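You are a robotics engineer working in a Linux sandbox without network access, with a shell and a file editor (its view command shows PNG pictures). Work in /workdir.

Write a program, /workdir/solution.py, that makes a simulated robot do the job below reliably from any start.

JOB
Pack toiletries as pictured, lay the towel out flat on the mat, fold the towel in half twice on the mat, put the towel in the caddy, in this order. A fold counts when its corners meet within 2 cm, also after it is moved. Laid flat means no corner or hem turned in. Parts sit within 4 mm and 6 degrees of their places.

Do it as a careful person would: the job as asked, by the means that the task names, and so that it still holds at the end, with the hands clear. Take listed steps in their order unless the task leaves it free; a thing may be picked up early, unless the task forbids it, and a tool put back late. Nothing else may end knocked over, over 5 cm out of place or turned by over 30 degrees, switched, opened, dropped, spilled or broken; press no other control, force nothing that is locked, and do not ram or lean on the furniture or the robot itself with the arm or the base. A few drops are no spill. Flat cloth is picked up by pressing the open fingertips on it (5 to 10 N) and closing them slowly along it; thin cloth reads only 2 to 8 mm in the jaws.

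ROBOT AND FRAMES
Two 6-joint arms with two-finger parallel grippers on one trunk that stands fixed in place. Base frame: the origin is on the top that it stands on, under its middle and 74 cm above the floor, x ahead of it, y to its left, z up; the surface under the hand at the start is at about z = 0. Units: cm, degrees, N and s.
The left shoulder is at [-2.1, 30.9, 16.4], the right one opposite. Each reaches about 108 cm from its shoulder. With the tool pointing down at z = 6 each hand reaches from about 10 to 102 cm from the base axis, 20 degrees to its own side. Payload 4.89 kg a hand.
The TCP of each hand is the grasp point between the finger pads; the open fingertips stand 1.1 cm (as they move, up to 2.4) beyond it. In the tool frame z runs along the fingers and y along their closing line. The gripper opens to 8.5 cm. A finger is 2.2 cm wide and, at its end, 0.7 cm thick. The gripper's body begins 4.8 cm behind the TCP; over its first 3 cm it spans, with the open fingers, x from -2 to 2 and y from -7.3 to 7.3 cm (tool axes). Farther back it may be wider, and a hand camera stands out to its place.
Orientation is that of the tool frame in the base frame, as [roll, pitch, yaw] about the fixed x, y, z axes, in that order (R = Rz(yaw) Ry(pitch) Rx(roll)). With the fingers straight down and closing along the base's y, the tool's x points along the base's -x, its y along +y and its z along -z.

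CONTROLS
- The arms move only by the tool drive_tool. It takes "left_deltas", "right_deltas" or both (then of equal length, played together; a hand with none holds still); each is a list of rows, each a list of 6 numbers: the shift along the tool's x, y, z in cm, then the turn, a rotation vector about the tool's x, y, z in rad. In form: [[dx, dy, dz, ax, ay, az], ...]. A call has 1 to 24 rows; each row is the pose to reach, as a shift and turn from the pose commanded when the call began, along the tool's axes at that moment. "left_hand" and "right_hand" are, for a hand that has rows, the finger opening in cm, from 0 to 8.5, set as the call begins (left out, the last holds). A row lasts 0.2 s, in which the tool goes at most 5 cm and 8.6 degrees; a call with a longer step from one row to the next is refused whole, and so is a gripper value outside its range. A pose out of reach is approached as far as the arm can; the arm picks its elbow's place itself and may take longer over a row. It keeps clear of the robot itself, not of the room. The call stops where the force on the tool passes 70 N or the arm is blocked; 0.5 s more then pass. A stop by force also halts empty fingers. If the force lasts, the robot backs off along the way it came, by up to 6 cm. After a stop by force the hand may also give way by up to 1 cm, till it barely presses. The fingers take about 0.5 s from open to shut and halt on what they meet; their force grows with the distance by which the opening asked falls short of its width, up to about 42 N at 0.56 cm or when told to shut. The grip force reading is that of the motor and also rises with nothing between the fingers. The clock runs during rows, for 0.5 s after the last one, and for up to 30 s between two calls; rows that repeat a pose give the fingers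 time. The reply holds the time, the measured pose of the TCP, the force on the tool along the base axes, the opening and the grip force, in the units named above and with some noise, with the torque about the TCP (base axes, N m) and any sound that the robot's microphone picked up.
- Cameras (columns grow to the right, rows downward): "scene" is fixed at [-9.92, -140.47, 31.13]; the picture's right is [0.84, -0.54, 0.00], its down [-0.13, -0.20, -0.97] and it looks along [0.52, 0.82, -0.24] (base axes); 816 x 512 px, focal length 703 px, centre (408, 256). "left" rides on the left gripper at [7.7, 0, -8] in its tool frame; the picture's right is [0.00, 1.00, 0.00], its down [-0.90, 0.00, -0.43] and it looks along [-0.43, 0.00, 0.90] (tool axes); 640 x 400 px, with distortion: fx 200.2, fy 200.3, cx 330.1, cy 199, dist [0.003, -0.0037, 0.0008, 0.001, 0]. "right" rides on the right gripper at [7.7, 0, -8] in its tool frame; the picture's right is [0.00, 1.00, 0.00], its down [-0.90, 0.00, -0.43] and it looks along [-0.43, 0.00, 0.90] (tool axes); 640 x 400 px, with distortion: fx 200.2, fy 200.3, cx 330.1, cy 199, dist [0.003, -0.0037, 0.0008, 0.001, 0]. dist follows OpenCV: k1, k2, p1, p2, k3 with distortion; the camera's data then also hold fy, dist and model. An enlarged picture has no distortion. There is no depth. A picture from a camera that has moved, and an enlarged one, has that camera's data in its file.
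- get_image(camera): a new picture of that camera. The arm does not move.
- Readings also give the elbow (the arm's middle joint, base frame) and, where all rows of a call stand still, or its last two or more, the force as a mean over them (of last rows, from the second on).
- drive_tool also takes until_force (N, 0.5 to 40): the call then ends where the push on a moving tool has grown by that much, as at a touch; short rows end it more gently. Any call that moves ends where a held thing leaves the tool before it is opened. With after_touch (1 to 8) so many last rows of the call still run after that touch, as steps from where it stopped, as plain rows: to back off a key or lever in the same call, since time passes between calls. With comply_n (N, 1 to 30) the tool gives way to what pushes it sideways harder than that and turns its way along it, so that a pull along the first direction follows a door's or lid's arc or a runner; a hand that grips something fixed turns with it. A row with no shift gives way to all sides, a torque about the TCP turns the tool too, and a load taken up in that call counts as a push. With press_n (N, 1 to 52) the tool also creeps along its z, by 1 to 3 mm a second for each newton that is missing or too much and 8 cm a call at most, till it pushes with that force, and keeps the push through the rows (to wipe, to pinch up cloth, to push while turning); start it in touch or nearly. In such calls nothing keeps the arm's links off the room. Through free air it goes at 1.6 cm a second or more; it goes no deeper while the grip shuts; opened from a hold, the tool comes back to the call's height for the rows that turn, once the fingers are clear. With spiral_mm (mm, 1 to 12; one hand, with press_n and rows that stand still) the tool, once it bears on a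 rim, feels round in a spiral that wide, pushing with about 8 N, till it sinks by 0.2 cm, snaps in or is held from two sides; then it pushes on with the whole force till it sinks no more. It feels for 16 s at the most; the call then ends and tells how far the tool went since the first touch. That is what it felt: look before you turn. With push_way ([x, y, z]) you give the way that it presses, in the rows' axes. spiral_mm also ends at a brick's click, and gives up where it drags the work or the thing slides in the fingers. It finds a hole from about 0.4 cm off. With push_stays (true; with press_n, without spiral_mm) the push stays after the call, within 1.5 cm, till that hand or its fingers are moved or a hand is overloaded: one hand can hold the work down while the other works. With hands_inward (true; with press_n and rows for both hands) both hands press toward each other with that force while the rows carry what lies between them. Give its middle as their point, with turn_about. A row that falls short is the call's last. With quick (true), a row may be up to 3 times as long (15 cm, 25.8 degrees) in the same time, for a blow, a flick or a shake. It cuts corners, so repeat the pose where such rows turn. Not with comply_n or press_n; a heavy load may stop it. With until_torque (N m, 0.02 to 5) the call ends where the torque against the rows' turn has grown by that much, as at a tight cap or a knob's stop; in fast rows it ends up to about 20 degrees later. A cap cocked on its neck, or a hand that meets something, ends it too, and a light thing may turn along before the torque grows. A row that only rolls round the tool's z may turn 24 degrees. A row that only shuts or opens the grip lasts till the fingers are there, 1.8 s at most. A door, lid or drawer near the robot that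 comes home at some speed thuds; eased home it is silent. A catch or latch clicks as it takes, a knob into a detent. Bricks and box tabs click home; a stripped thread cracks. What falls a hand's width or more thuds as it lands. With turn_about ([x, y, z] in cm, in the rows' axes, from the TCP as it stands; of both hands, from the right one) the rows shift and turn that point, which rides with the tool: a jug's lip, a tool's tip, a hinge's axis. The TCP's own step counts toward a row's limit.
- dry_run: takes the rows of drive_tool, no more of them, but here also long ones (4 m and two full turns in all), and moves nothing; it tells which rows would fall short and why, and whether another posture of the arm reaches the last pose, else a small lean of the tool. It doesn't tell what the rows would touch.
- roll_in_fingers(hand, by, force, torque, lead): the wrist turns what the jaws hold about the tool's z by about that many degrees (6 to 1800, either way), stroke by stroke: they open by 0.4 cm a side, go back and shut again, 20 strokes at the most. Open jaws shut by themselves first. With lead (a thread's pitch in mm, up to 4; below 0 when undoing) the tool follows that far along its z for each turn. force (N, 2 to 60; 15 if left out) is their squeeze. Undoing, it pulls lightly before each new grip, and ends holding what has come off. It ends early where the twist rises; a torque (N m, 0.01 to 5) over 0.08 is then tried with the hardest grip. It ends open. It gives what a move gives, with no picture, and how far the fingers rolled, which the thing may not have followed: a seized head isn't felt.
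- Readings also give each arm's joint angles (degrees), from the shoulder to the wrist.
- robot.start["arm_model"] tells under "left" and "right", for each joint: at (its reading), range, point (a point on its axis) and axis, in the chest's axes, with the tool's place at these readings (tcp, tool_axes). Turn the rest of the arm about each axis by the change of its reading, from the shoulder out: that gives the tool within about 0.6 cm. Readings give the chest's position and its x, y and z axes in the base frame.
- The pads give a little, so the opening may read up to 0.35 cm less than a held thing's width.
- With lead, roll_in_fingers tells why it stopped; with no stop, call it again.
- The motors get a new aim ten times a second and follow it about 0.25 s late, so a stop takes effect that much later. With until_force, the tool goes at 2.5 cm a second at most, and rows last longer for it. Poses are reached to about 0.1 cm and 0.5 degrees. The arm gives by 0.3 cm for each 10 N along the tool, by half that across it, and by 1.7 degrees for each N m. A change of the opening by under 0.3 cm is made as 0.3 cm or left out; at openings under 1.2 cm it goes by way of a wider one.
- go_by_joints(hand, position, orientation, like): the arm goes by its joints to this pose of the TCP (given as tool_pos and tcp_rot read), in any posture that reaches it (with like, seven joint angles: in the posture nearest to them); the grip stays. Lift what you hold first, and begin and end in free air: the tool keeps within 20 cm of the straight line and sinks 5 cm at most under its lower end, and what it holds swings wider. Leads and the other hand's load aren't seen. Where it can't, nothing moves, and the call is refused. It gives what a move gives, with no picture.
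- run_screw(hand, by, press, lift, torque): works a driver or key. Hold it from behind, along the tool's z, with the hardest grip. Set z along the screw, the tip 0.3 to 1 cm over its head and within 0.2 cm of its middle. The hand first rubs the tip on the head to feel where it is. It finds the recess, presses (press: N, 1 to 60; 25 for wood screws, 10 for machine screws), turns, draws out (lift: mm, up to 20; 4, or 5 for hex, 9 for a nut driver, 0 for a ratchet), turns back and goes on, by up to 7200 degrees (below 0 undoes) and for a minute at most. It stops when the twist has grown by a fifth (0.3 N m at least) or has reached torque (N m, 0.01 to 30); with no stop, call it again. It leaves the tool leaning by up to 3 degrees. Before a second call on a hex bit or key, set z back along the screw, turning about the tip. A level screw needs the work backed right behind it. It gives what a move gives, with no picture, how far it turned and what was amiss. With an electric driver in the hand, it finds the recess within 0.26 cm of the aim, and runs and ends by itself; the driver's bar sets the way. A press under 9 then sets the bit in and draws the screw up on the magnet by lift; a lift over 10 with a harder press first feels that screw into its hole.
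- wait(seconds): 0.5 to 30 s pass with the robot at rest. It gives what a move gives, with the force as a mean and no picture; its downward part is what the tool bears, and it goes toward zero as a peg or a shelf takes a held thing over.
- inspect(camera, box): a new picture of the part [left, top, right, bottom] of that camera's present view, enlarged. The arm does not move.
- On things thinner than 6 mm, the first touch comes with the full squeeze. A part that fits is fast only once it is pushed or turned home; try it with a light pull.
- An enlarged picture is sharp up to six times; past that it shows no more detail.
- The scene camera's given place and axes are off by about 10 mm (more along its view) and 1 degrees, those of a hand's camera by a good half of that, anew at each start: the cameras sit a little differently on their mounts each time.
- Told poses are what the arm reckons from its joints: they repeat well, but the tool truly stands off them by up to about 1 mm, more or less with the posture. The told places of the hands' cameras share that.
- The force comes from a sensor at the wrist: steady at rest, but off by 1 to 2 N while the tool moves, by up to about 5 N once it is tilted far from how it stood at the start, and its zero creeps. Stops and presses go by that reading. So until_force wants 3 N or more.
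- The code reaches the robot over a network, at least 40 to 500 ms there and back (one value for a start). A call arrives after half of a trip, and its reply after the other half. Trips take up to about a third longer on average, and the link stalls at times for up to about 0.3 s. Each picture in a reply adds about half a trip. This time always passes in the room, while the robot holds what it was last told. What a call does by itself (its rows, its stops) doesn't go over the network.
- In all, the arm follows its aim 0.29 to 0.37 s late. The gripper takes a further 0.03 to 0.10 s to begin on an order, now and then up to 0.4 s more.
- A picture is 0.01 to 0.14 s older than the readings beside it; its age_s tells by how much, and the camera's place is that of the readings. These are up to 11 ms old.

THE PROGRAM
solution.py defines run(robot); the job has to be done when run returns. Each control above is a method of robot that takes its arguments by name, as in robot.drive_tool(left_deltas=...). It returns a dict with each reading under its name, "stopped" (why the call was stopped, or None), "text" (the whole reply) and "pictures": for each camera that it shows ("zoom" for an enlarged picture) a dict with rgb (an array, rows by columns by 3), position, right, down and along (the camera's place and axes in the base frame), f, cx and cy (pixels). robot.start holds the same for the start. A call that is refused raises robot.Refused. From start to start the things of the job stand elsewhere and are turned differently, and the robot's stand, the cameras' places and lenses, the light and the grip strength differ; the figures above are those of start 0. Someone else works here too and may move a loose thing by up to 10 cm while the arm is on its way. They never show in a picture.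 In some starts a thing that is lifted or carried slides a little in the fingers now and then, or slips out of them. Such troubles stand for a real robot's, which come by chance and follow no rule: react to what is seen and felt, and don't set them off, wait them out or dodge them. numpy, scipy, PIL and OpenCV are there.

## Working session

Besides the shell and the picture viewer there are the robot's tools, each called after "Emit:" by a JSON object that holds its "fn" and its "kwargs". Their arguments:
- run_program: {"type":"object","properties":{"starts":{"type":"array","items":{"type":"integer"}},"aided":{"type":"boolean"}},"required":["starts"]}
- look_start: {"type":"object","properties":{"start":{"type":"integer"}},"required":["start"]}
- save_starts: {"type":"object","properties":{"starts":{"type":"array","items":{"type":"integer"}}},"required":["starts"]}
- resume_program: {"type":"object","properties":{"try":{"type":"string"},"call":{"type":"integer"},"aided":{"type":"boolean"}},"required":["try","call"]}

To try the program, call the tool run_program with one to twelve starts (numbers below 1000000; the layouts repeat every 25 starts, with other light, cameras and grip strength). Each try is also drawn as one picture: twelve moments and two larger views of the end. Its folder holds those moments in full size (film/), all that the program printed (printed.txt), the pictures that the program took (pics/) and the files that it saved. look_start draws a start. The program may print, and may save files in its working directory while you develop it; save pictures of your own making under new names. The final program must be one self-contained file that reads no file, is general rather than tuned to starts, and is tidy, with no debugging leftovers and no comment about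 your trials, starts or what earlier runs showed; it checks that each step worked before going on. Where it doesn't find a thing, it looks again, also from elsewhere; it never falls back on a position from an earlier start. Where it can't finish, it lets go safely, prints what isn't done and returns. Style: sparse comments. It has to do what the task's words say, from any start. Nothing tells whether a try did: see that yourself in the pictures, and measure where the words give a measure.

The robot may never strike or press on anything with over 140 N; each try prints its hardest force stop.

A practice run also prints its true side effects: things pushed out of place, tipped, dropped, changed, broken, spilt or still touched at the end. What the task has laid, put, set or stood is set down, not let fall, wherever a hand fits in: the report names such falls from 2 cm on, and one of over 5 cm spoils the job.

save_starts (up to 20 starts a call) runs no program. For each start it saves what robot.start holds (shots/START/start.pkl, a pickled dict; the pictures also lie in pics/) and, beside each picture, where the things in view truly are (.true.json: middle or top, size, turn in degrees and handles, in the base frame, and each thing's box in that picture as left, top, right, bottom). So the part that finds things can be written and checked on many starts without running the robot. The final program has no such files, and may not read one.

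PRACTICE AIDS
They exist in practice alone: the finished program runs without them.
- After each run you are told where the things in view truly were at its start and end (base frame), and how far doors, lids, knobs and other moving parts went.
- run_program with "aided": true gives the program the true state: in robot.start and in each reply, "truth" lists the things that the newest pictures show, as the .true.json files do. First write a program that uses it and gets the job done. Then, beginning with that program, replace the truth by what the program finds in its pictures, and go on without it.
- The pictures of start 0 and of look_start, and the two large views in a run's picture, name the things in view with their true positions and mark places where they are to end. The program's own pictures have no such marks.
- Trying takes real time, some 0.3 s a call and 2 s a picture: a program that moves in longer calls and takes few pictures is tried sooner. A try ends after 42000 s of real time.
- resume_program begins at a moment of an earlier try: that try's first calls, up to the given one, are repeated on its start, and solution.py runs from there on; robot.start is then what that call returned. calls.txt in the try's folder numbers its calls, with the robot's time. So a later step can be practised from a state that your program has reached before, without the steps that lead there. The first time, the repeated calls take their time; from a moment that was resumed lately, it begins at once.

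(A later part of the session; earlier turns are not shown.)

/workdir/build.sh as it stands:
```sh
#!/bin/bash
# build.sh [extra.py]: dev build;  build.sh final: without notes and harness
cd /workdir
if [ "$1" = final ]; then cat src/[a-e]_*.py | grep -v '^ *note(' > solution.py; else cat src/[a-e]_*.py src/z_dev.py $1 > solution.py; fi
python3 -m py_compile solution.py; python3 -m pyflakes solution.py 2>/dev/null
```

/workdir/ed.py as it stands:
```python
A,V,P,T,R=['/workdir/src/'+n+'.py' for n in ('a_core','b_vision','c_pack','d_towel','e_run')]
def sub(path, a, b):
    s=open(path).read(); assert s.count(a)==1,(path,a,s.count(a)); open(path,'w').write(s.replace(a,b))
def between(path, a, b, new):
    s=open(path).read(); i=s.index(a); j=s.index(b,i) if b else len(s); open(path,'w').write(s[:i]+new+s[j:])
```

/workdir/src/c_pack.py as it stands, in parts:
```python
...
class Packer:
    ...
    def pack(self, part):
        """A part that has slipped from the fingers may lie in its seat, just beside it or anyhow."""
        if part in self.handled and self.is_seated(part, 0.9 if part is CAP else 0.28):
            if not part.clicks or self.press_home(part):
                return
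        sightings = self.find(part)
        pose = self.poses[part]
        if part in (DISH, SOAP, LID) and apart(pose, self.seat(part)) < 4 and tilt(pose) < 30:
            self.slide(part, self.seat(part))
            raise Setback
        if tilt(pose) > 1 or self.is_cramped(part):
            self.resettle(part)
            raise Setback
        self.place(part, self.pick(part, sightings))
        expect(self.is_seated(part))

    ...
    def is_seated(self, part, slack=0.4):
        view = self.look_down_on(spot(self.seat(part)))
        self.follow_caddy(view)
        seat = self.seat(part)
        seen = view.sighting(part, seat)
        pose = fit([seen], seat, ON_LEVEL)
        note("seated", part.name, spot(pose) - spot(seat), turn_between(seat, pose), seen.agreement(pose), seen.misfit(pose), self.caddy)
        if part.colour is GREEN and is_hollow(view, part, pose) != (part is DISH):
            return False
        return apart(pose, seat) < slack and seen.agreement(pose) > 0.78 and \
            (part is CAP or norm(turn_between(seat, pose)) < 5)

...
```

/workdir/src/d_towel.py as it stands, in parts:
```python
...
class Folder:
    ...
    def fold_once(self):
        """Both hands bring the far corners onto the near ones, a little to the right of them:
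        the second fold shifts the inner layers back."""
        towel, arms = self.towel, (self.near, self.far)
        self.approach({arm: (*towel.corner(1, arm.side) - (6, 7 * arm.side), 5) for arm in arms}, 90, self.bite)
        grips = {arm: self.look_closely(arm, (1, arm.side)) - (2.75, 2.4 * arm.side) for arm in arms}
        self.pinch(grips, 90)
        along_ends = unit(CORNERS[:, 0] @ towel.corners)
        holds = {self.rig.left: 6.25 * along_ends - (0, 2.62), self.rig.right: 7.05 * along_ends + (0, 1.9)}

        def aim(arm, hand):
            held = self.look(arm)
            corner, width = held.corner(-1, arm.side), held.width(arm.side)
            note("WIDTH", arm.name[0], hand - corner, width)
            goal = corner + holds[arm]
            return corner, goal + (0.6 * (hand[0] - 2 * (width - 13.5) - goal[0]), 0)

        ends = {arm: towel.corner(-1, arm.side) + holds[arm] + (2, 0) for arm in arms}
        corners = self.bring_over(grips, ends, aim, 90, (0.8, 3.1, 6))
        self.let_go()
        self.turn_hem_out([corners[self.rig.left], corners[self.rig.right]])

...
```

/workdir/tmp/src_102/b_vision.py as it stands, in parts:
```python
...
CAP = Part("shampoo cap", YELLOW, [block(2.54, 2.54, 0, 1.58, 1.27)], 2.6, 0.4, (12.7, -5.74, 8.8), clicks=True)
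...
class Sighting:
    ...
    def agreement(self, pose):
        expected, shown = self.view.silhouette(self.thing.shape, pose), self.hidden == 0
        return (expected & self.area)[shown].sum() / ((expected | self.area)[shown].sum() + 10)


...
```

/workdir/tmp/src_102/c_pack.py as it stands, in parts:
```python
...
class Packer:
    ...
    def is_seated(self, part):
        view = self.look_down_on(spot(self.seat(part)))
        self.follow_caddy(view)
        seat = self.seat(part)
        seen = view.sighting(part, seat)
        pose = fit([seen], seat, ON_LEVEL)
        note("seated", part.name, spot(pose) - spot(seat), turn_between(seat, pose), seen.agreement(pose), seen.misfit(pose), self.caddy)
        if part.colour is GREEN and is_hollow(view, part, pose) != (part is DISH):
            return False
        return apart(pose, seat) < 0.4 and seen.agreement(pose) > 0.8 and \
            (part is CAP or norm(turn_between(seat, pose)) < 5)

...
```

Emit:
{"fn": "run_program", "kwargs": {"starts": [37,38,41,54,63,42,44,69], "aided": true}}

```text
start 37: the program ran to its end; ended at 188 s after 75 calls; force stops 0; side effects: none; picture: runs/105_start37/film.png
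truly, at the start (base frame, cm): caddy middle [36.4, -41.8, 1.6], turned -87.0 degrees; soap dish middle [30.2, -18.6, 1.3], turned -90.0 degrees; pink soap middle [38.7, -18.6, 1.6], turned -85.0 degrees; travel shampoo middle [44.7, -26.7, 5.1], turned 0.0 degrees; soap dish lid middle [47.0, -18.6, 1.5], turned -90.0 degrees; shampoo cap middle [33.7, -26.7, 1.3], turned 90.0 degrees; towel middle [33.6, 30.9, 0.4], its own corners [[20.7, 54.5, 0.3], [18.6, 10.4, 0.4], [46.0, 8.0, 0.4], [47.7, 51.7, 0.2]], 100% lying open; mat top [38.5, 17.0, 0.2], turned -90.0 degrees; caddy leaflet middle [64.6, -32.0, 13.3], turned -90.0 degrees; white toiletry tray middle [38.7, -21.1, 0.6], turned -90.0 degrees
truly, at the end (base frame, cm): caddy middle [36.4, -41.8, 1.6], turned -87.0 degrees; soap dish middle [30.2, -18.6, 1.3], turned -90.0 degrees; pink soap middle [38.7, -18.6, 1.6], turned -85.0 degrees; travel shampoo middle [44.7, -26.7, 5.1], turned 0.0 degrees; soap dish lid middle [47.0, -18.6, 1.5], turned -90.0 degrees; shampoo cap middle [33.7, -26.7, 1.3], turned 90.0 degrees; towel middle [35.5, 9.2, 1.3], its own corners [[29.1, -0.7, 2.6], [29.5, -0.9, 0.4], [29.5, -1.7, 1.0], [29.5, -2.0, 1.6]], 28% lying open; mat top [38.5, 17.0, 0.2], turned -90.0 degrees; caddy top [31.7, -42.0, 0.4], turned -87.0 degrees; caddy leaflet middle [64.6, -32.0, 13.3], turned -90.0 degrees; white toiletry tray middle [38.7, -21.1, 0.6], turned -90.0 degrees; mosquito trap middle [46.2, 55.4, 6.8], turned -93.0 degrees

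start 38: the program ran to its end; ended at 179 s after 79 calls; force stops 0; side effects: none; picture: runs/105_start38/film.png
truly, at the start (base frame, cm): caddy middle [34.4, -92.1, 1.6], turned -85.0 degrees; soap dish middle [31.5, -68.5, 1.3], turned -90.0 degrees; pink soap middle [40.0, -68.5, 1.6], turned -85.0 degrees; travel shampoo middle [46.0, -76.6, 5.1], turned 0.0 degrees; soap dish lid middle [48.3, -68.5, 1.5], turned -90.0 degrees; shampoo cap middle [35.0, -76.6, 1.3], turned 90.0 degrees; towel middle [31.7, -20.2, 0.4], its own corners [[19.1, 2.9, 0.6], [17.1, -41.0, 0.4], [44.6, -42.6, 0.4], [45.1, 0.7, 0.1]], 100% lying open; mat top [38.5, -33.0, 0.2], turned -90.0 degrees; caddy top [29.7, -92.5, 0.4], turned -85.0 degrees; mosquito trap middle [47.0, 4.6, 6.9], turned -89.0 degrees; emergency lantern middle [47.3, 16.4, 7.5], turned -90.0 degrees; white toiletry tray middle [40.0, -71.0, 0.6], turned -90.0 degrees; green lead middle [32.0, 13.8, 0.2]; wifi router middle [48.1, 27.8, 7.3], turned -90.0 degrees; yellow lead middle [22.5, 10.3, 0.2]; green small plug middle [34.2, 28.5, 0.5], turned 0.0 degrees
truly, at the end (base frame, cm): caddy middle [34.4, -92.1, 1.6], turned -85.0 degrees; soap dish middle [31.5, -68.5, 1.3], turned -90.0 degrees; pink soap middle [40.0, -68.5, 1.6], turned -85.0 degrees; travel shampoo middle [46.0, -76.6, 5.1], turned 0.0 degrees; soap dish lid middle [48.3, -68.5, 1.5], turned -90.0 degrees; shampoo cap middle [35.0, -76.6, 1.3], turned 90.0 degrees; towel middle [35.1, -40.9, 1.3], its own corners [[28.3, -50.8, 2.0], [29.0, -51.1, 0.4], [29.3, -51.6, 0.9], [29.1, -51.9, 1.5]], 28% lying open; mat top [38.5, -33.0, 0.2], turned -90.0 degrees; caddy top [29.7, -92.5, 0.4], turned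 -85.0 degrees; charging chart middle [63.9, 39.0, 18.7], turned -90.0 degrees; wifi router middle [48.1, 27.8, 7.3], turned -90.0 degrees; green small plug middle [34.2, 28.5, 0.5], turned 0.0 degrees; green wide plug middle [29.8, 28.7, 0.5], turned 0.0 degrees; emergency lantern middle [47.3, 16.4, 7.5], turned -90.0 degrees; mosquito trap middle [47.0, 4.4, 6.8], turned -89.0 degrees; green lead middle [32.0, 13.8, 0.2]

start 41: the program ran to its end; ended at 182 s after 78 calls; force stops 0; side effects: none; picture: runs/105_start41/film.png
truly, at the start (base frame, cm): caddy middle [36.0, -41.6, 1.6], turned -90.0 degrees; soap dish middle [31.5, -18.5, 1.3], turned -90.0 degrees; pink soap middle [40.0, -18.5, 1.6], turned -85.0 degrees; travel shampoo middle [46.0, -26.6, 5.1], turned 0.0 degrees; soap dish lid middle [48.3, -18.5, 1.5], turned -90.0 degrees; shampoo cap middle [35.0, -26.6, 1.3], turned 90.0 degrees; towel middle [38.4, 29.2, 0.4], its own corners [[26.7, 53.2, 0.3], [22.6, 9.3, 0.4], [50.0, 5.8, 0.4], [53.2, 49.7, 0.9]], 100% lying open; mat top [38.5, 17.0, 0.2], turned -90.0 degrees; caddy top [31.3, -41.6, 0.4], turned -90.0 degrees; caddy leaflet middle [64.6, -32.0, 13.3], turned -90.0 degrees; white toiletry tray middle [40.0, -21.0, 0.6], turned -90.0 degrees
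truly, at the end (base frame, cm): caddy middle [36.0, -41.6, 1.6], turned -90.0 degrees; soap dish middle [31.5, -18.5, 1.3], turned -90.0 degrees; pink soap middle [40.0, -18.5, 1.6], turned -85.0 degrees; travel shampoo middle [46.0, -26.6, 5.1], turned 0.0 degrees; soap dish lid middle [48.3, -18.5, 1.5], turned -90.0 degrees; shampoo cap middle [35.0, -26.6, 1.3], turned 90.0 degrees; towel middle [35.6, 9.9, 1.4], its own corners [[29.3, 0.1, 2.3], [29.5, -0.4, 0.4], [29.4, -0.5, 1.1], [30.0, -1.2, 1.5]], 27% lying open; mat top [38.5, 17.0, 0.2], turned -90.0 degrees; caddy top [31.3, -41.6, 0.4], turned -90.0 degrees; caddy leaflet middle [64.6, -32.0, 13.3], turned -90.0 degrees; white toiletry tray middle [40.0, -21.0, 0.6], turned -90.0 degrees; mosquito trap middle [47.0, 54.5, 6.8], turned -90.0 degrees

start 54: the program ran to its end; ended at 174 s after 78 calls; force stops 0; side effects: none; picture: runs/105_start54/film.png
truly, at the start (base frame, cm): caddy middle [35.3, -51.2, 1.6], turned -92.0 degrees; soap dish middle [31.5, -28.5, 1.3], turned -90.0 degrees; pink soap middle [40.0, -28.5, 1.6], turned -85.0 degrees; travel shampoo middle [46.0, -36.6, 5.1], turned 0.0 degrees; soap dish lid middle [48.3, -28.5, 1.5], turned -90.0 degrees; shampoo cap middle [35.0, -36.6, 1.3], turned 90.0 degrees; towel middle [33.2, 20.2, 0.4], its own corners [[20.4, 43.8, 0.5], [18.2, -0.3, 0.4], [45.7, -2.5, 0.4], [47.0, 40.6, 0.1]], 100% lying open; mat top [38.5, 7.0, 0.2], turned -90.0 degrees; caddy top [30.6, -51.0, 0.4], turned -92.0 degrees; caddy leaflet middle [64.6, -42.0, 13.3], turned -90.0 degrees; white toiletry tray middle [40.0, -31.0, 0.6], turned -90.0 degrees
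truly, at the end (base frame, cm): caddy middle [35.3, -51.2, 1.6], turned -92.0 degrees; soap dish middle [31.5, -28.5, 1.3], turned -90.0 degrees; pink soap middle [40.0, -28.5, 1.6], turned -85.0 degrees; travel shampoo middle [46.0, -36.6, 5.1], turned 0.0 degrees; soap dish lid middle [48.3, -28.5, 1.5], turned -90.0 degrees; shampoo cap middle [35.0, -36.6, 1.3], turned 90.0 degrees; towel middle [35.4, -0.4, 1.4], its own corners [[28.5, -10.4, 2.1], [29.1, -10.5, 0.4], [29.2, -10.9, 1.0], [29.1, -11.4, 1.5]], 27% lying open; mat top [38.5, 7.0, 0.2], turned -90.0 degrees; caddy top [30.6, -51.0, 0.4], turned -92.0 degrees; caddy leaflet middle [64.6, -42.0, 13.3], turned -90.0 degrees; white toiletry tray middle [40.0, -31.0, 0.6], turned -90.0 degrees; mosquito trap middle [46.8, 44.5, 6.8], turned -91.0 degrees

start 63: the program ran to its end; ended at 190 s after 79 calls; force stops 0; side effects: none; picture: runs/105_start63/film.png
truly, at the start (base frame, cm): caddy middle [34.4, -92.2, 1.6], turned -85.0 degrees; soap dish middle [31.5, -68.5, 1.3], turned -90.0 degrees; pink soap middle [40.0, -68.5, 1.6], turned -85.0 degrees; travel shampoo middle [46.0, -76.6, 5.1], turned 0.0 degrees; soap dish lid middle [48.3, -68.5, 1.5], turned -90.0 degrees; shampoo cap middle [35.0, -76.6, 1.3], turned 90.0 degrees; towel middle [31.7, -20.2, 0.4], its own corners [[19.1, 2.9, 0.6], [17.0, -41.0, 0.4], [44.6, -42.6, 0.4], [45.1, 0.6, 0.1]], 100% lying open; mat top [38.5, -33.0, 0.2], turned -90.0 degrees; caddy top [29.7, -92.5, 0.4], turned -85.0 degrees; mosquito trap middle [47.0, 4.6, 6.9], turned -89.0 degrees; emergency lantern middle [47.3, 16.4, 7.5], turned -90.0 degrees; green lead middle [32.0, 13.8, 0.2]; yellow lead middle [22.5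, 10.3, 0.2]; white toiletry tray middle [40.0, -71.0, 0.6], turned -90.0 degrees; wifi router middle [48.1, 27.8, 7.3], turned -90.0 degrees
truly, at the end (base frame, cm): caddy middle [34.4, -92.2, 1.6], turned -85.0 degrees; soap dish middle [31.5, -68.5, 1.3], turned -90.0 degrees; pink soap middle [40.0, -68.5, 1.6], turned -85.0 degrees; travel shampoo middle [46.0, -76.6, 5.1], turned 0.0 degrees; soap dish lid middle [48.3, -68.5, 1.5], turned -90.0 degrees; shampoo cap middle [35.0, -76.6, 1.3], turned 90.0 degrees; towel middle [35.1, -40.3, 1.4], its own corners [[28.2, -50.0, 2.2], [28.9, -50.8, 0.4], [28.9, -51.0, 1.0], [29.3, -51.3, 1.6]], 27% lying open; mat top [38.5, -33.0, 0.2], turned -90.0 degrees; caddy top [29.7, -92.5, 0.4], turned -85.0 degrees; charging chart middle [63.9, 39.0, 18.7], turned -90.0 degrees; battery pack middle [47.1, 61.2, 6.9], turned -90.0 degrees; wifi router middle [48.1, 27.8, 7.3], turned -90.0 degrees; green small plug middle [34.2, 28.5, 0.5], turned 0.0 degrees; green wide plug middle [29.8, 28.6, 0.5], turned 0.0 degrees; yellow small plug middle [24.7, 24.2, 0.6], turned 0.0 degrees; emergency lantern middle [47.3, 16.4, 7.5], turned -90.0 degrees

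start 42: the program ran to its end; ended at 180 s after 79 calls; force stops 0; side effects: none; picture: runs/105_start42/film.png
truly, at the start (base frame, cm): caddy middle [34.6, -91.5, 1.6], turned -93.0 degrees; soap dish middle [31.5, -68.5, 1.3], turned -90.0 degrees; pink soap middle [40.0, -68.5, 1.6], turned -85.0 degrees; travel shampoo middle [46.0, -76.6, 5.1], turned 0.0 degrees; soap dish lid middle [48.3, -68.5, 1.5], turned -90.0 degrees; shampoo cap middle [35.0, -76.6, 1.3], turned 90.0 degrees; towel middle [33.9, -18.8, 0.4], its own corners [[19.5, 3.6, 0.7], [20.9, -40.5, 0.4], [48.5, -40.1, 0.4], [45.4, 1.9, 1.4]], 100% lying open; mat top [38.5, -33.0, 0.2], turned -90.0 degrees; caddy top [29.9, -91.3, 0.4], turned -93.0 degrees; mosquito trap middle [46.2, 6.6, 6.8], turned -98.0 degrees; white toiletry tray middle [40.0, -71.0, 0.6], turned -90.0 degrees; emergency lantern middle [47.3, 16.4, 7.5], turned -90.0 degrees; green lead middle [32.0, 13.8, 0.2]; yellow lead middle [22.5, 10.3, 0.2]; caddy leaflet middle [64.6, -82.0, 13.3], turned -90.0 degrees; wifi router middle [48.1, 27.8, 7.3], turned -90.0 degrees
truly, at the end (base frame, cm): caddy middle [34.6, -91.5, 1.6], turned -93.0 degrees; soap dish middle [31.5, -68.5, 1.3], turned -90.0 degrees; pink soap middle [40.0, -68.5, 1.6], turned -85.0 degrees; travel shampoo middle [46.0, -76.6, 5.1], turned 0.0 degrees; soap dish lid middle [48.3, -68.5, 1.5], turned -90.0 degrees; shampoo cap middle [35.0, -76.6, 1.3], turned 90.0 degrees; towel middle [35.9, -40.8, 1.4], its own corners [[29.9, -51.1, 2.1], [30.2, -51.4, 0.4], [30.2, -51.6, 1.2], [30.9, -52.1, 1.9]], 28% lying open; mat top [38.5, -33.0, 0.2], turned -90.0 degrees; caddy top [29.9, -91.3, 0.4], turned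 -93.0 degrees; charging chart middle [63.9, 39.0, 18.7], turned -90.0 degrees; battery pack middle [47.1, 61.2, 6.9], turned -90.0 degrees; wifi router middle [48.1, 27.8, 7.3], turned -90.0 degrees; green small plug middle [34.2, 28.5, 0.5], turned 0.0 degrees; green wide plug middle [29.8, 28.7, 0.5], turned 0.0 degrees; yellow small plug middle [24.7, 24.2, 0.6], turned 0.0 degrees; emergency lantern middle [47.3, 16.4, 7.5], turned -90.0 degrees

start 44: the program ran to its end; ended at 173 s after 80 calls; force stops 0; side effects: none; picture: runs/105_start44/film.png
truly, at the start (base frame, cm): caddy middle [36.5, -37.1, 1.6], turned -92.0 degrees; soap dish middle [22.2, -14.2, 1.3], turned -87.0 degrees; pink soap middle [30.7, -13.8, 1.6], turned -82.0 degrees; travel shampoo middle [37.1, -21.6, 5.1], turned 3.0 degrees; soap dish lid middle [39.0, -13.4, 1.5], turned -87.0 degrees; shampoo cap middle [26.1, -22.1, 1.3], turned 93.0 degrees; towel middle [37.0, 34.7, 0.5], its own corners [[17.9, 53.5, 0.3], [27.9, 11.3, 0.4], [54.9, 16.2, 0.4], [44.6, 54.8, 2.0]], 100% lying open; mat top [38.5, 22.0, 0.2], turned -90.0 degrees; caddy top [31.8, -36.9, 0.4], turned -92.0 degrees; caddy leaflet middle [64.6, -27.0, 13.3], turned -90.0 degrees; white toiletry tray middle [30.8, -16.3, 0.6], turned -87.0 degrees
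truly, at the end (base frame, cm): caddy middle [36.5, -37.1, 1.6], turned -92.0 degrees; soap dish middle [22.2, -14.2, 1.3], turned -87.0 degrees; pink soap middle [30.7, -13.8, 1.6], turned -82.0 degrees; travel shampoo middle [37.1, -21.6, 5.1], turned 3.0 degrees; soap dish lid middle [39.0, -13.4, 1.5], turned -87.0 degrees; shampoo cap middle [26.1, -22.1, 1.3], turned 93.0 degrees; towel middle [35.6, 14.8, 1.4], its own corners [[29.7, 4.4, 2.1], [30.0, 4.4, 0.4], [29.6, 4.0, 1.0], [30.4, 3.4, 1.5]], 27% lying open; mat top [38.5, 22.0, 0.2], turned -90.0 degrees; caddy top [31.8, -36.9, 0.4], turned -92.0 degrees; caddy leaflet middle [64.6, -27.0, 13.3], turned -90.0 degrees; mosquito trap middle [47.0, 59.5, 6.8], turned -90.0 degrees; white toiletry tray middle [30.8, -16.3, 0.6], turned -87.0 degrees

start 69: the program ran to its end; ended at 191 s after 80 calls; force stops 0; side effects: none; picture: runs/105_start69/film.png
truly, at the start (base frame, cm): caddy middle [36.5, -37.1, 1.6], turned -92.0 degrees; soap dish middle [22.2, -14.2, 1.3], turned -87.0 degrees; pink soap middle [30.7, -13.8, 1.6], turned -82.0 degrees; travel shampoo middle [37.1, -21.6, 5.1], turned 3.0 degrees; soap dish lid middle [39.0, -13.4, 1.5], turned -87.0 degrees; shampoo cap middle [26.1, -22.1, 1.3], turned 93.0 degrees; towel middle [37.0, 34.7, 0.5], its own corners [[17.9, 53.5, 0.3], [27.9, 11.3, 0.4], [54.9, 16.2, 0.4], [44.6, 54.8, 2.0]], 100% lying open; mat top [38.5, 22.0, 0.2], turned -90.0 degrees; caddy top [31.8, -36.9, 0.4], turned -92.0 degrees; caddy leaflet middle [64.6, -27.0, 13.3], turned -90.0 degrees; white toiletry tray middle [30.8, -16.3, 0.6], turned -87.0 degrees; mosquito trap middle [47.0, 59.5, 6.8], turned -90.0 degrees
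truly, at the end (base frame, cm): caddy middle [36.5, -37.1, 1.6], turned -92.0 degrees; soap dish middle [22.2, -14.2, 1.3], turned -87.0 degrees; pink soap middle [30.7, -13.8, 1.6], turned -82.0 degrees; travel shampoo middle [37.1, -21.6, 5.1], turned 3.0 degrees; soap dish lid middle [39.0, -13.4, 1.5], turned -87.0 degrees; shampoo cap middle [26.1, -22.1, 1.3], turned 93.0 degrees; towel middle [35.8, 15.1, 1.4], its own corners [[29.7, 5.0, 2.2], [30.1, 4.6, 0.4], [29.8, 4.4, 1.1], [30.5, 3.7, 1.5]], 28% lying open; mat top [38.5, 22.0, 0.2], turned -90.0 degrees; caddy top [31.8, -36.9, 0.4], turned -92.0 degrees; caddy leaflet middle [64.6, -27.0, 13.3], turned -90.0 degrees; mosquito trap middle [47.0, 59.5, 6.8], turned -90.0 degrees; white toiletry tray middle [30.8, -16.3, 0.6], turned -87.0 degrees
```

```bash
cd /workdir && python3 s2.py 105 | tee -a tmp/history.txt; grep -h -B12 "# seated soap \[" runs/10[23]_*/log.txt | grep "seated soap \[\|= pink soap" | awk '/= pink/{p=$0} /seated/{print p, $0; p=""}' | sed -E 's/ +/ /g' | cut -c1-150 | sort -k6 | head -50
```

```text
37: f f p0.65 p0.65 @55 once (-0.5 -1.5)(0.0 -0.8) p1.24 @74 twice (-0.4 0.2)(0.0 -0.8)(0.0 -1.1) =1.4 t3.3
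38: f f p0.59 p0.59 @59 once (-0.3 -1.3)(0.3 -0.5) p1.13 @78 twice (-0.7 0.3)(0.3 -0.5)(0.1 -0.8) =1.4 t3.3
41: f f p0.53 p0.65 @58 once (0.0 -0.8)(-0.2 -0.1) p0.84 @77 twice (-0.2 0.5)(-0.1 -0.1)(0.5 -0.8) =1.5 t3.5
42: f f p0.45 p0.45 @59 once (-0.1 -0.9)(0.0 -0.2) p1.25 @78 twice (-0.3 0.3)(0.0 -0.2)(0.7 -0.7) =1.4 t3.5
44: f f p0.48 p0.72 @60 once (-0.1 -1.0)(-0.3 -0.4) p1.2 @79 twice (-0.3 0.0)(-0.4 -0.4)(0.4 -1.0) =1.2 t3.6
54: f f p0.61 p0.43 @58 once (-0.4 -1.1)(0.1 -0.4) p1.19 @77 twice (-0.6 0.1)(0.1 -0.4)(0.0 -0.9) =1.2 t3.3
63: f f p0.65 p0.49 @59 once (0.1 -1.0)(0.1 -0.3) p1.21 @78 twice (-0.7 0.8)(0.0 -0.2)(0.4 -0.5) =1.7 t3.7
69: f f p0.44 p0.48 @60 once (-0.1 -0.7)(-0.3 -0.2) p1.05 @79 twice (-0.4 0.4)(-0.3 -0.2)(0.4 -0.9) =1.5 t3.4
 # seated soap [ 0.15 -0.1 0. ] [ 0. 0. -0.16] 0.93 2.50 [ 34.43 -92.15 0. 4.42]
 # seated soap [ 0.47 -0.35 0. ] [ 0. 0. -0.02] 0.89 0.48 [ 35.14 -51.33 0. -2.12]
 # seated soap [-0.01 -0.22 0. ] [ 0. 0. -0.11] 0.95 1.67 [ 34.64 -91.5 0. -3.51]
 # seated soap [0. 0. 0.] [0. 0. 0.] 0.90 5.00 [ 36.45 -37.06 0. -2.54]
 # seated soap [0. 0. 0.] [0. 0. 0.] 0.91 5.00 [ 36.47 -41.82 0. -0.12]
 # seated soap [0. 0. 0.] [0. 0. 0.] 0.92 5.00 [ 36.04 -41.63 0. -0.46]
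 # seated soap [0. 0. 0.] [0. 0. 0.] 0.93 5.00 [ 34.59 -91.49 0. -3.39]
 # seated soap [0. 0. 0.] [0. 0. 0.] 0.95 5.00 [ 31.07 -61.82 0. -4.46]
 # seated soap [0. 0. 0.] [0. 0. 0.] 0.95 5.00 [ 36.38 -41.73 0. 2.38]
 # seated soap [0. 0. 0.] [0. 0. 0.] 0.97 5.00 [ 35.19 -51.33 0. -2.21]
 # seated soap [0. 0. 0.] [0. 0. 0.] 0.98 5.00 [ 36.32 -37.18 0. -2.42]
 = pink soap [37.0, -40.0, 1.6] 177.0 180 # seated soap [0. 0. 0.] [0. 0. 0.] 0.00 5.00 [ 36.57 -37.06 0. -2.28]
 = pink soap [36.9, -42.3, 1.6] 177.0 180 # seated soap [0. 0. 0.] [0. 0. 0.] 0.00 5.00 [ 36.58 -37.05 0. -2.25]
 = pink soap [47.0, -87.3, 2.0] -85.0 0 # seated soap [ 0.27 -0.05 0. ] [0. 0. 0.1] 0.97 0.10 [ 34.43 -92.21 0. 4.43]
 = pink soap [49.0, -37.3, 2.0] -86.0 0 # seated soap [0.09 0.13 0. ] [0. 0. 1.85] 0.96 0.15 [ 36.29 -41.75 0. 2.38]
 = pink soap [48.6, -37.7, 2.0] -88.0 0 # seated soap [0. 0. 0.] [0. 0. 0.] 0.91 5.00 [ 36.02 -41.68 0. -0.27]
 = pink soap [48.7, -37.6, 2.0] -89.0 0 # seated soap [-0.07 -0. 0. ] [0. 0. 0.72] 0.91 0.10 [ 36. -41.68 0. -0.45]
 = pink soap [45.8, -86.6, 2.0] -89.0 0 # seated soap [0. 0. 0.] [0. 0. 0.] 0.92 5.00 [ 33.22 -91.03 0. 1.37]
 = pink soap [49.2, -37.6, 2.0] -90.0 0 # seated soap [0. 0. 0.] [0. 0. 0.] 0.91 5.00 [ 36.49 -41.78 0. -0.24]
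 = pink soap [48.1, -47.9, 2.0] -91.0 0 # seated soap [-0.05 -0.14 0. ] [0. 0. 0.72] 0.96 0.09 [ 35.17 -51.34 0. -2.15]
 = pink soap [49.3, -37.8, 2.0] -91.0 0 # seated soap [0.12 0.23 0. ] [ 0. 0. -0.72] 0.96 0.09 [ 36.41 -41.85 0. -0.16]
 = pink soap [49.4, -33.9, 2.0] -92.0 0 # seated soap [ 0.07 -0.05 0. ] [0. 0. 0.63] 0.94 0.14 [ 36.29 -37.18 0. -2.37]
 = pink soap [47.9, -47.8, 2.0] -92.0 0 # seated soap [0. 0. 0.] [0. 0. 0.] 0.92 5.00 [ 35.17 -51.32 0. -2.12]
 = pink soap [49.2, -33.6, 2.0] -93.0 0 # seated soap [-0.18 0.01 0. ] [0. 0. 0.05] 0.92 0.18 [ 36.4 -37.1 0. -2.52]
 = pink soap [46.1, -89.7, 2.0] -93.0 0 # seated soap [0. 0. 0.] [0. 0. 0.] 0.90 5.00 [ 33.22 -92.75 0. -3.4 ]
 = pink soap [44.2, -59.2, 2.0] -94.0 0 # seated soap [-0.02 -0.25 0. ] [ 0. 0. -1.28] 0.94 0.58 [ 31.08 -61.82 0. -4.42]
 = pink soap [47.5, -88.6, 2.0] -94.0 0 # seated soap [-0.03 -0.2 0. ] [ 0. 0. -1.54] 0.94 0.13 [ 34.64 -91.56 0. -3.47]
 = pink soap [47.7, -88.5, 2.0] -94.0 0 # seated soap [0. 0. 0.] [0. 0. 0.] 0.93 5.00 [ 34.61 -91.5 0. -3.51]
 = pink soap [44.2, -58.8, 2.0] -94.0 0 # seated soap [0.11 0.14 0. ] [ 0. 0. -0.06] 0.97 0.08 [ 31.06 -61.86 0. -4.46]
 = pink soap [47.6, -88.2, 2.0] -96.0 0 # seated soap [0.05 0.18 0. ] [ 0. 0. -2.71] 0.96 0.15 [ 34.67 -91.52 0. -3.38]
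 = pink soap [49.7, -33.7, 2.0] 87.0 180 # seated soap [0. 0. 0.] [0. 0. 0.] 0.95 5.00 [ 36.6 -37.04 0. -2.27]
 = pink soap [37.2, -34.2, 2.5] 177.0 90 # seated soap [0. 0. 0.] [0. 0. 0.] 0.00 5.00 [ 36.58 -37.06 0. -2.26]
 = pink soap [49.3, -38.2, 2.6] -87.0 12 # seated soap [ 0.1 -0.32 0. ] [ 0. 0. 10.76] 0.90 1.84 [ 36.5 -41.79 0. -0.25]
 = pink soap [48.3, -47.9, 2.6] -92.0 21 # seated soap [ 0.32 -0.26 0. ] [ 0. 0. -5.96] 0.88 0.30 [ 35.17 -51.33 0. -2.12]
 = pink soap [48.4, -47.9, 2.6] -92.0 21 # seated soap [ 0.34 -0.28 0. ] [ 0. 0. -5.65] 0.88 0.22 [ 35.17 -51.31 0. -2.09]
 = pink soap [48.5, -47.9, 2.6] -92.0 22 # seated soap [ 0.47 -0.38 0. ] [ 0. 0. -0.] 0.89 0.39 [ 35.16 -51.33 0. -2.12]
 = pink soap [48.3, -33.6, 2.9] -92.0 90 # seated soap [-0.01 -0.29 0. ] [0. 0. 0.6] 0.78 0.43 [ 36.35 -37.16 0. -2.42]
 = pink soap [48.4, -33.1, 2.9] -92.0 90 # seated soap [-0.07 0.67 0. ] [0. 0. 0.49] 0.82 0.39 [ 36.46 -36.9 0. -2.08]
 = pink soap [48.4, -33.7, 2.9] -92.0 90 # seated soap [-0.28 -0.72 0. ] [0. 0. 0.96] 0.82 0.35 [ 36.5 -36.97 0. -2.22]
 = pink soap [48.5, -33.8, 2.9] -92.0 90 # seated soap [-0.3 -0.68 0. ] [0. 0. 1.49] 0.82 0.39 [ 36.52 -37.03 0. -2.29]
 = pink soap [49.9, -47.0, 3.4] -96.0 8 # seated soap [2.19 0.97 0. ] [ 0. 0. -3.67] 0.86 0.74 [ 35.16 -51.32 0. -2.09]
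```

```bash
cd /workdir && cat > tmp/e.py <<'E'
from ed import *
sub(T,"6.25 * along_ends - (0, 2.62)","6.1 * along_ends - (0, 2.68)")
sub(T,"(0, 1.9)}","(0, 1.86)}")
sub(P,"0.9 if part is CAP else 0.28","0.9 if part is CAP else 0.3")
sub(P,"seen.agreement(pose) > 0.78 and","seen.agreement(pose) > 0.8 and")
E
PYTHONPATH=. python3 tmp/e.py && ./build.sh; df -h . | tail -1
```

```text
/dev/vda        252G  8.5G   73G  11% /
```

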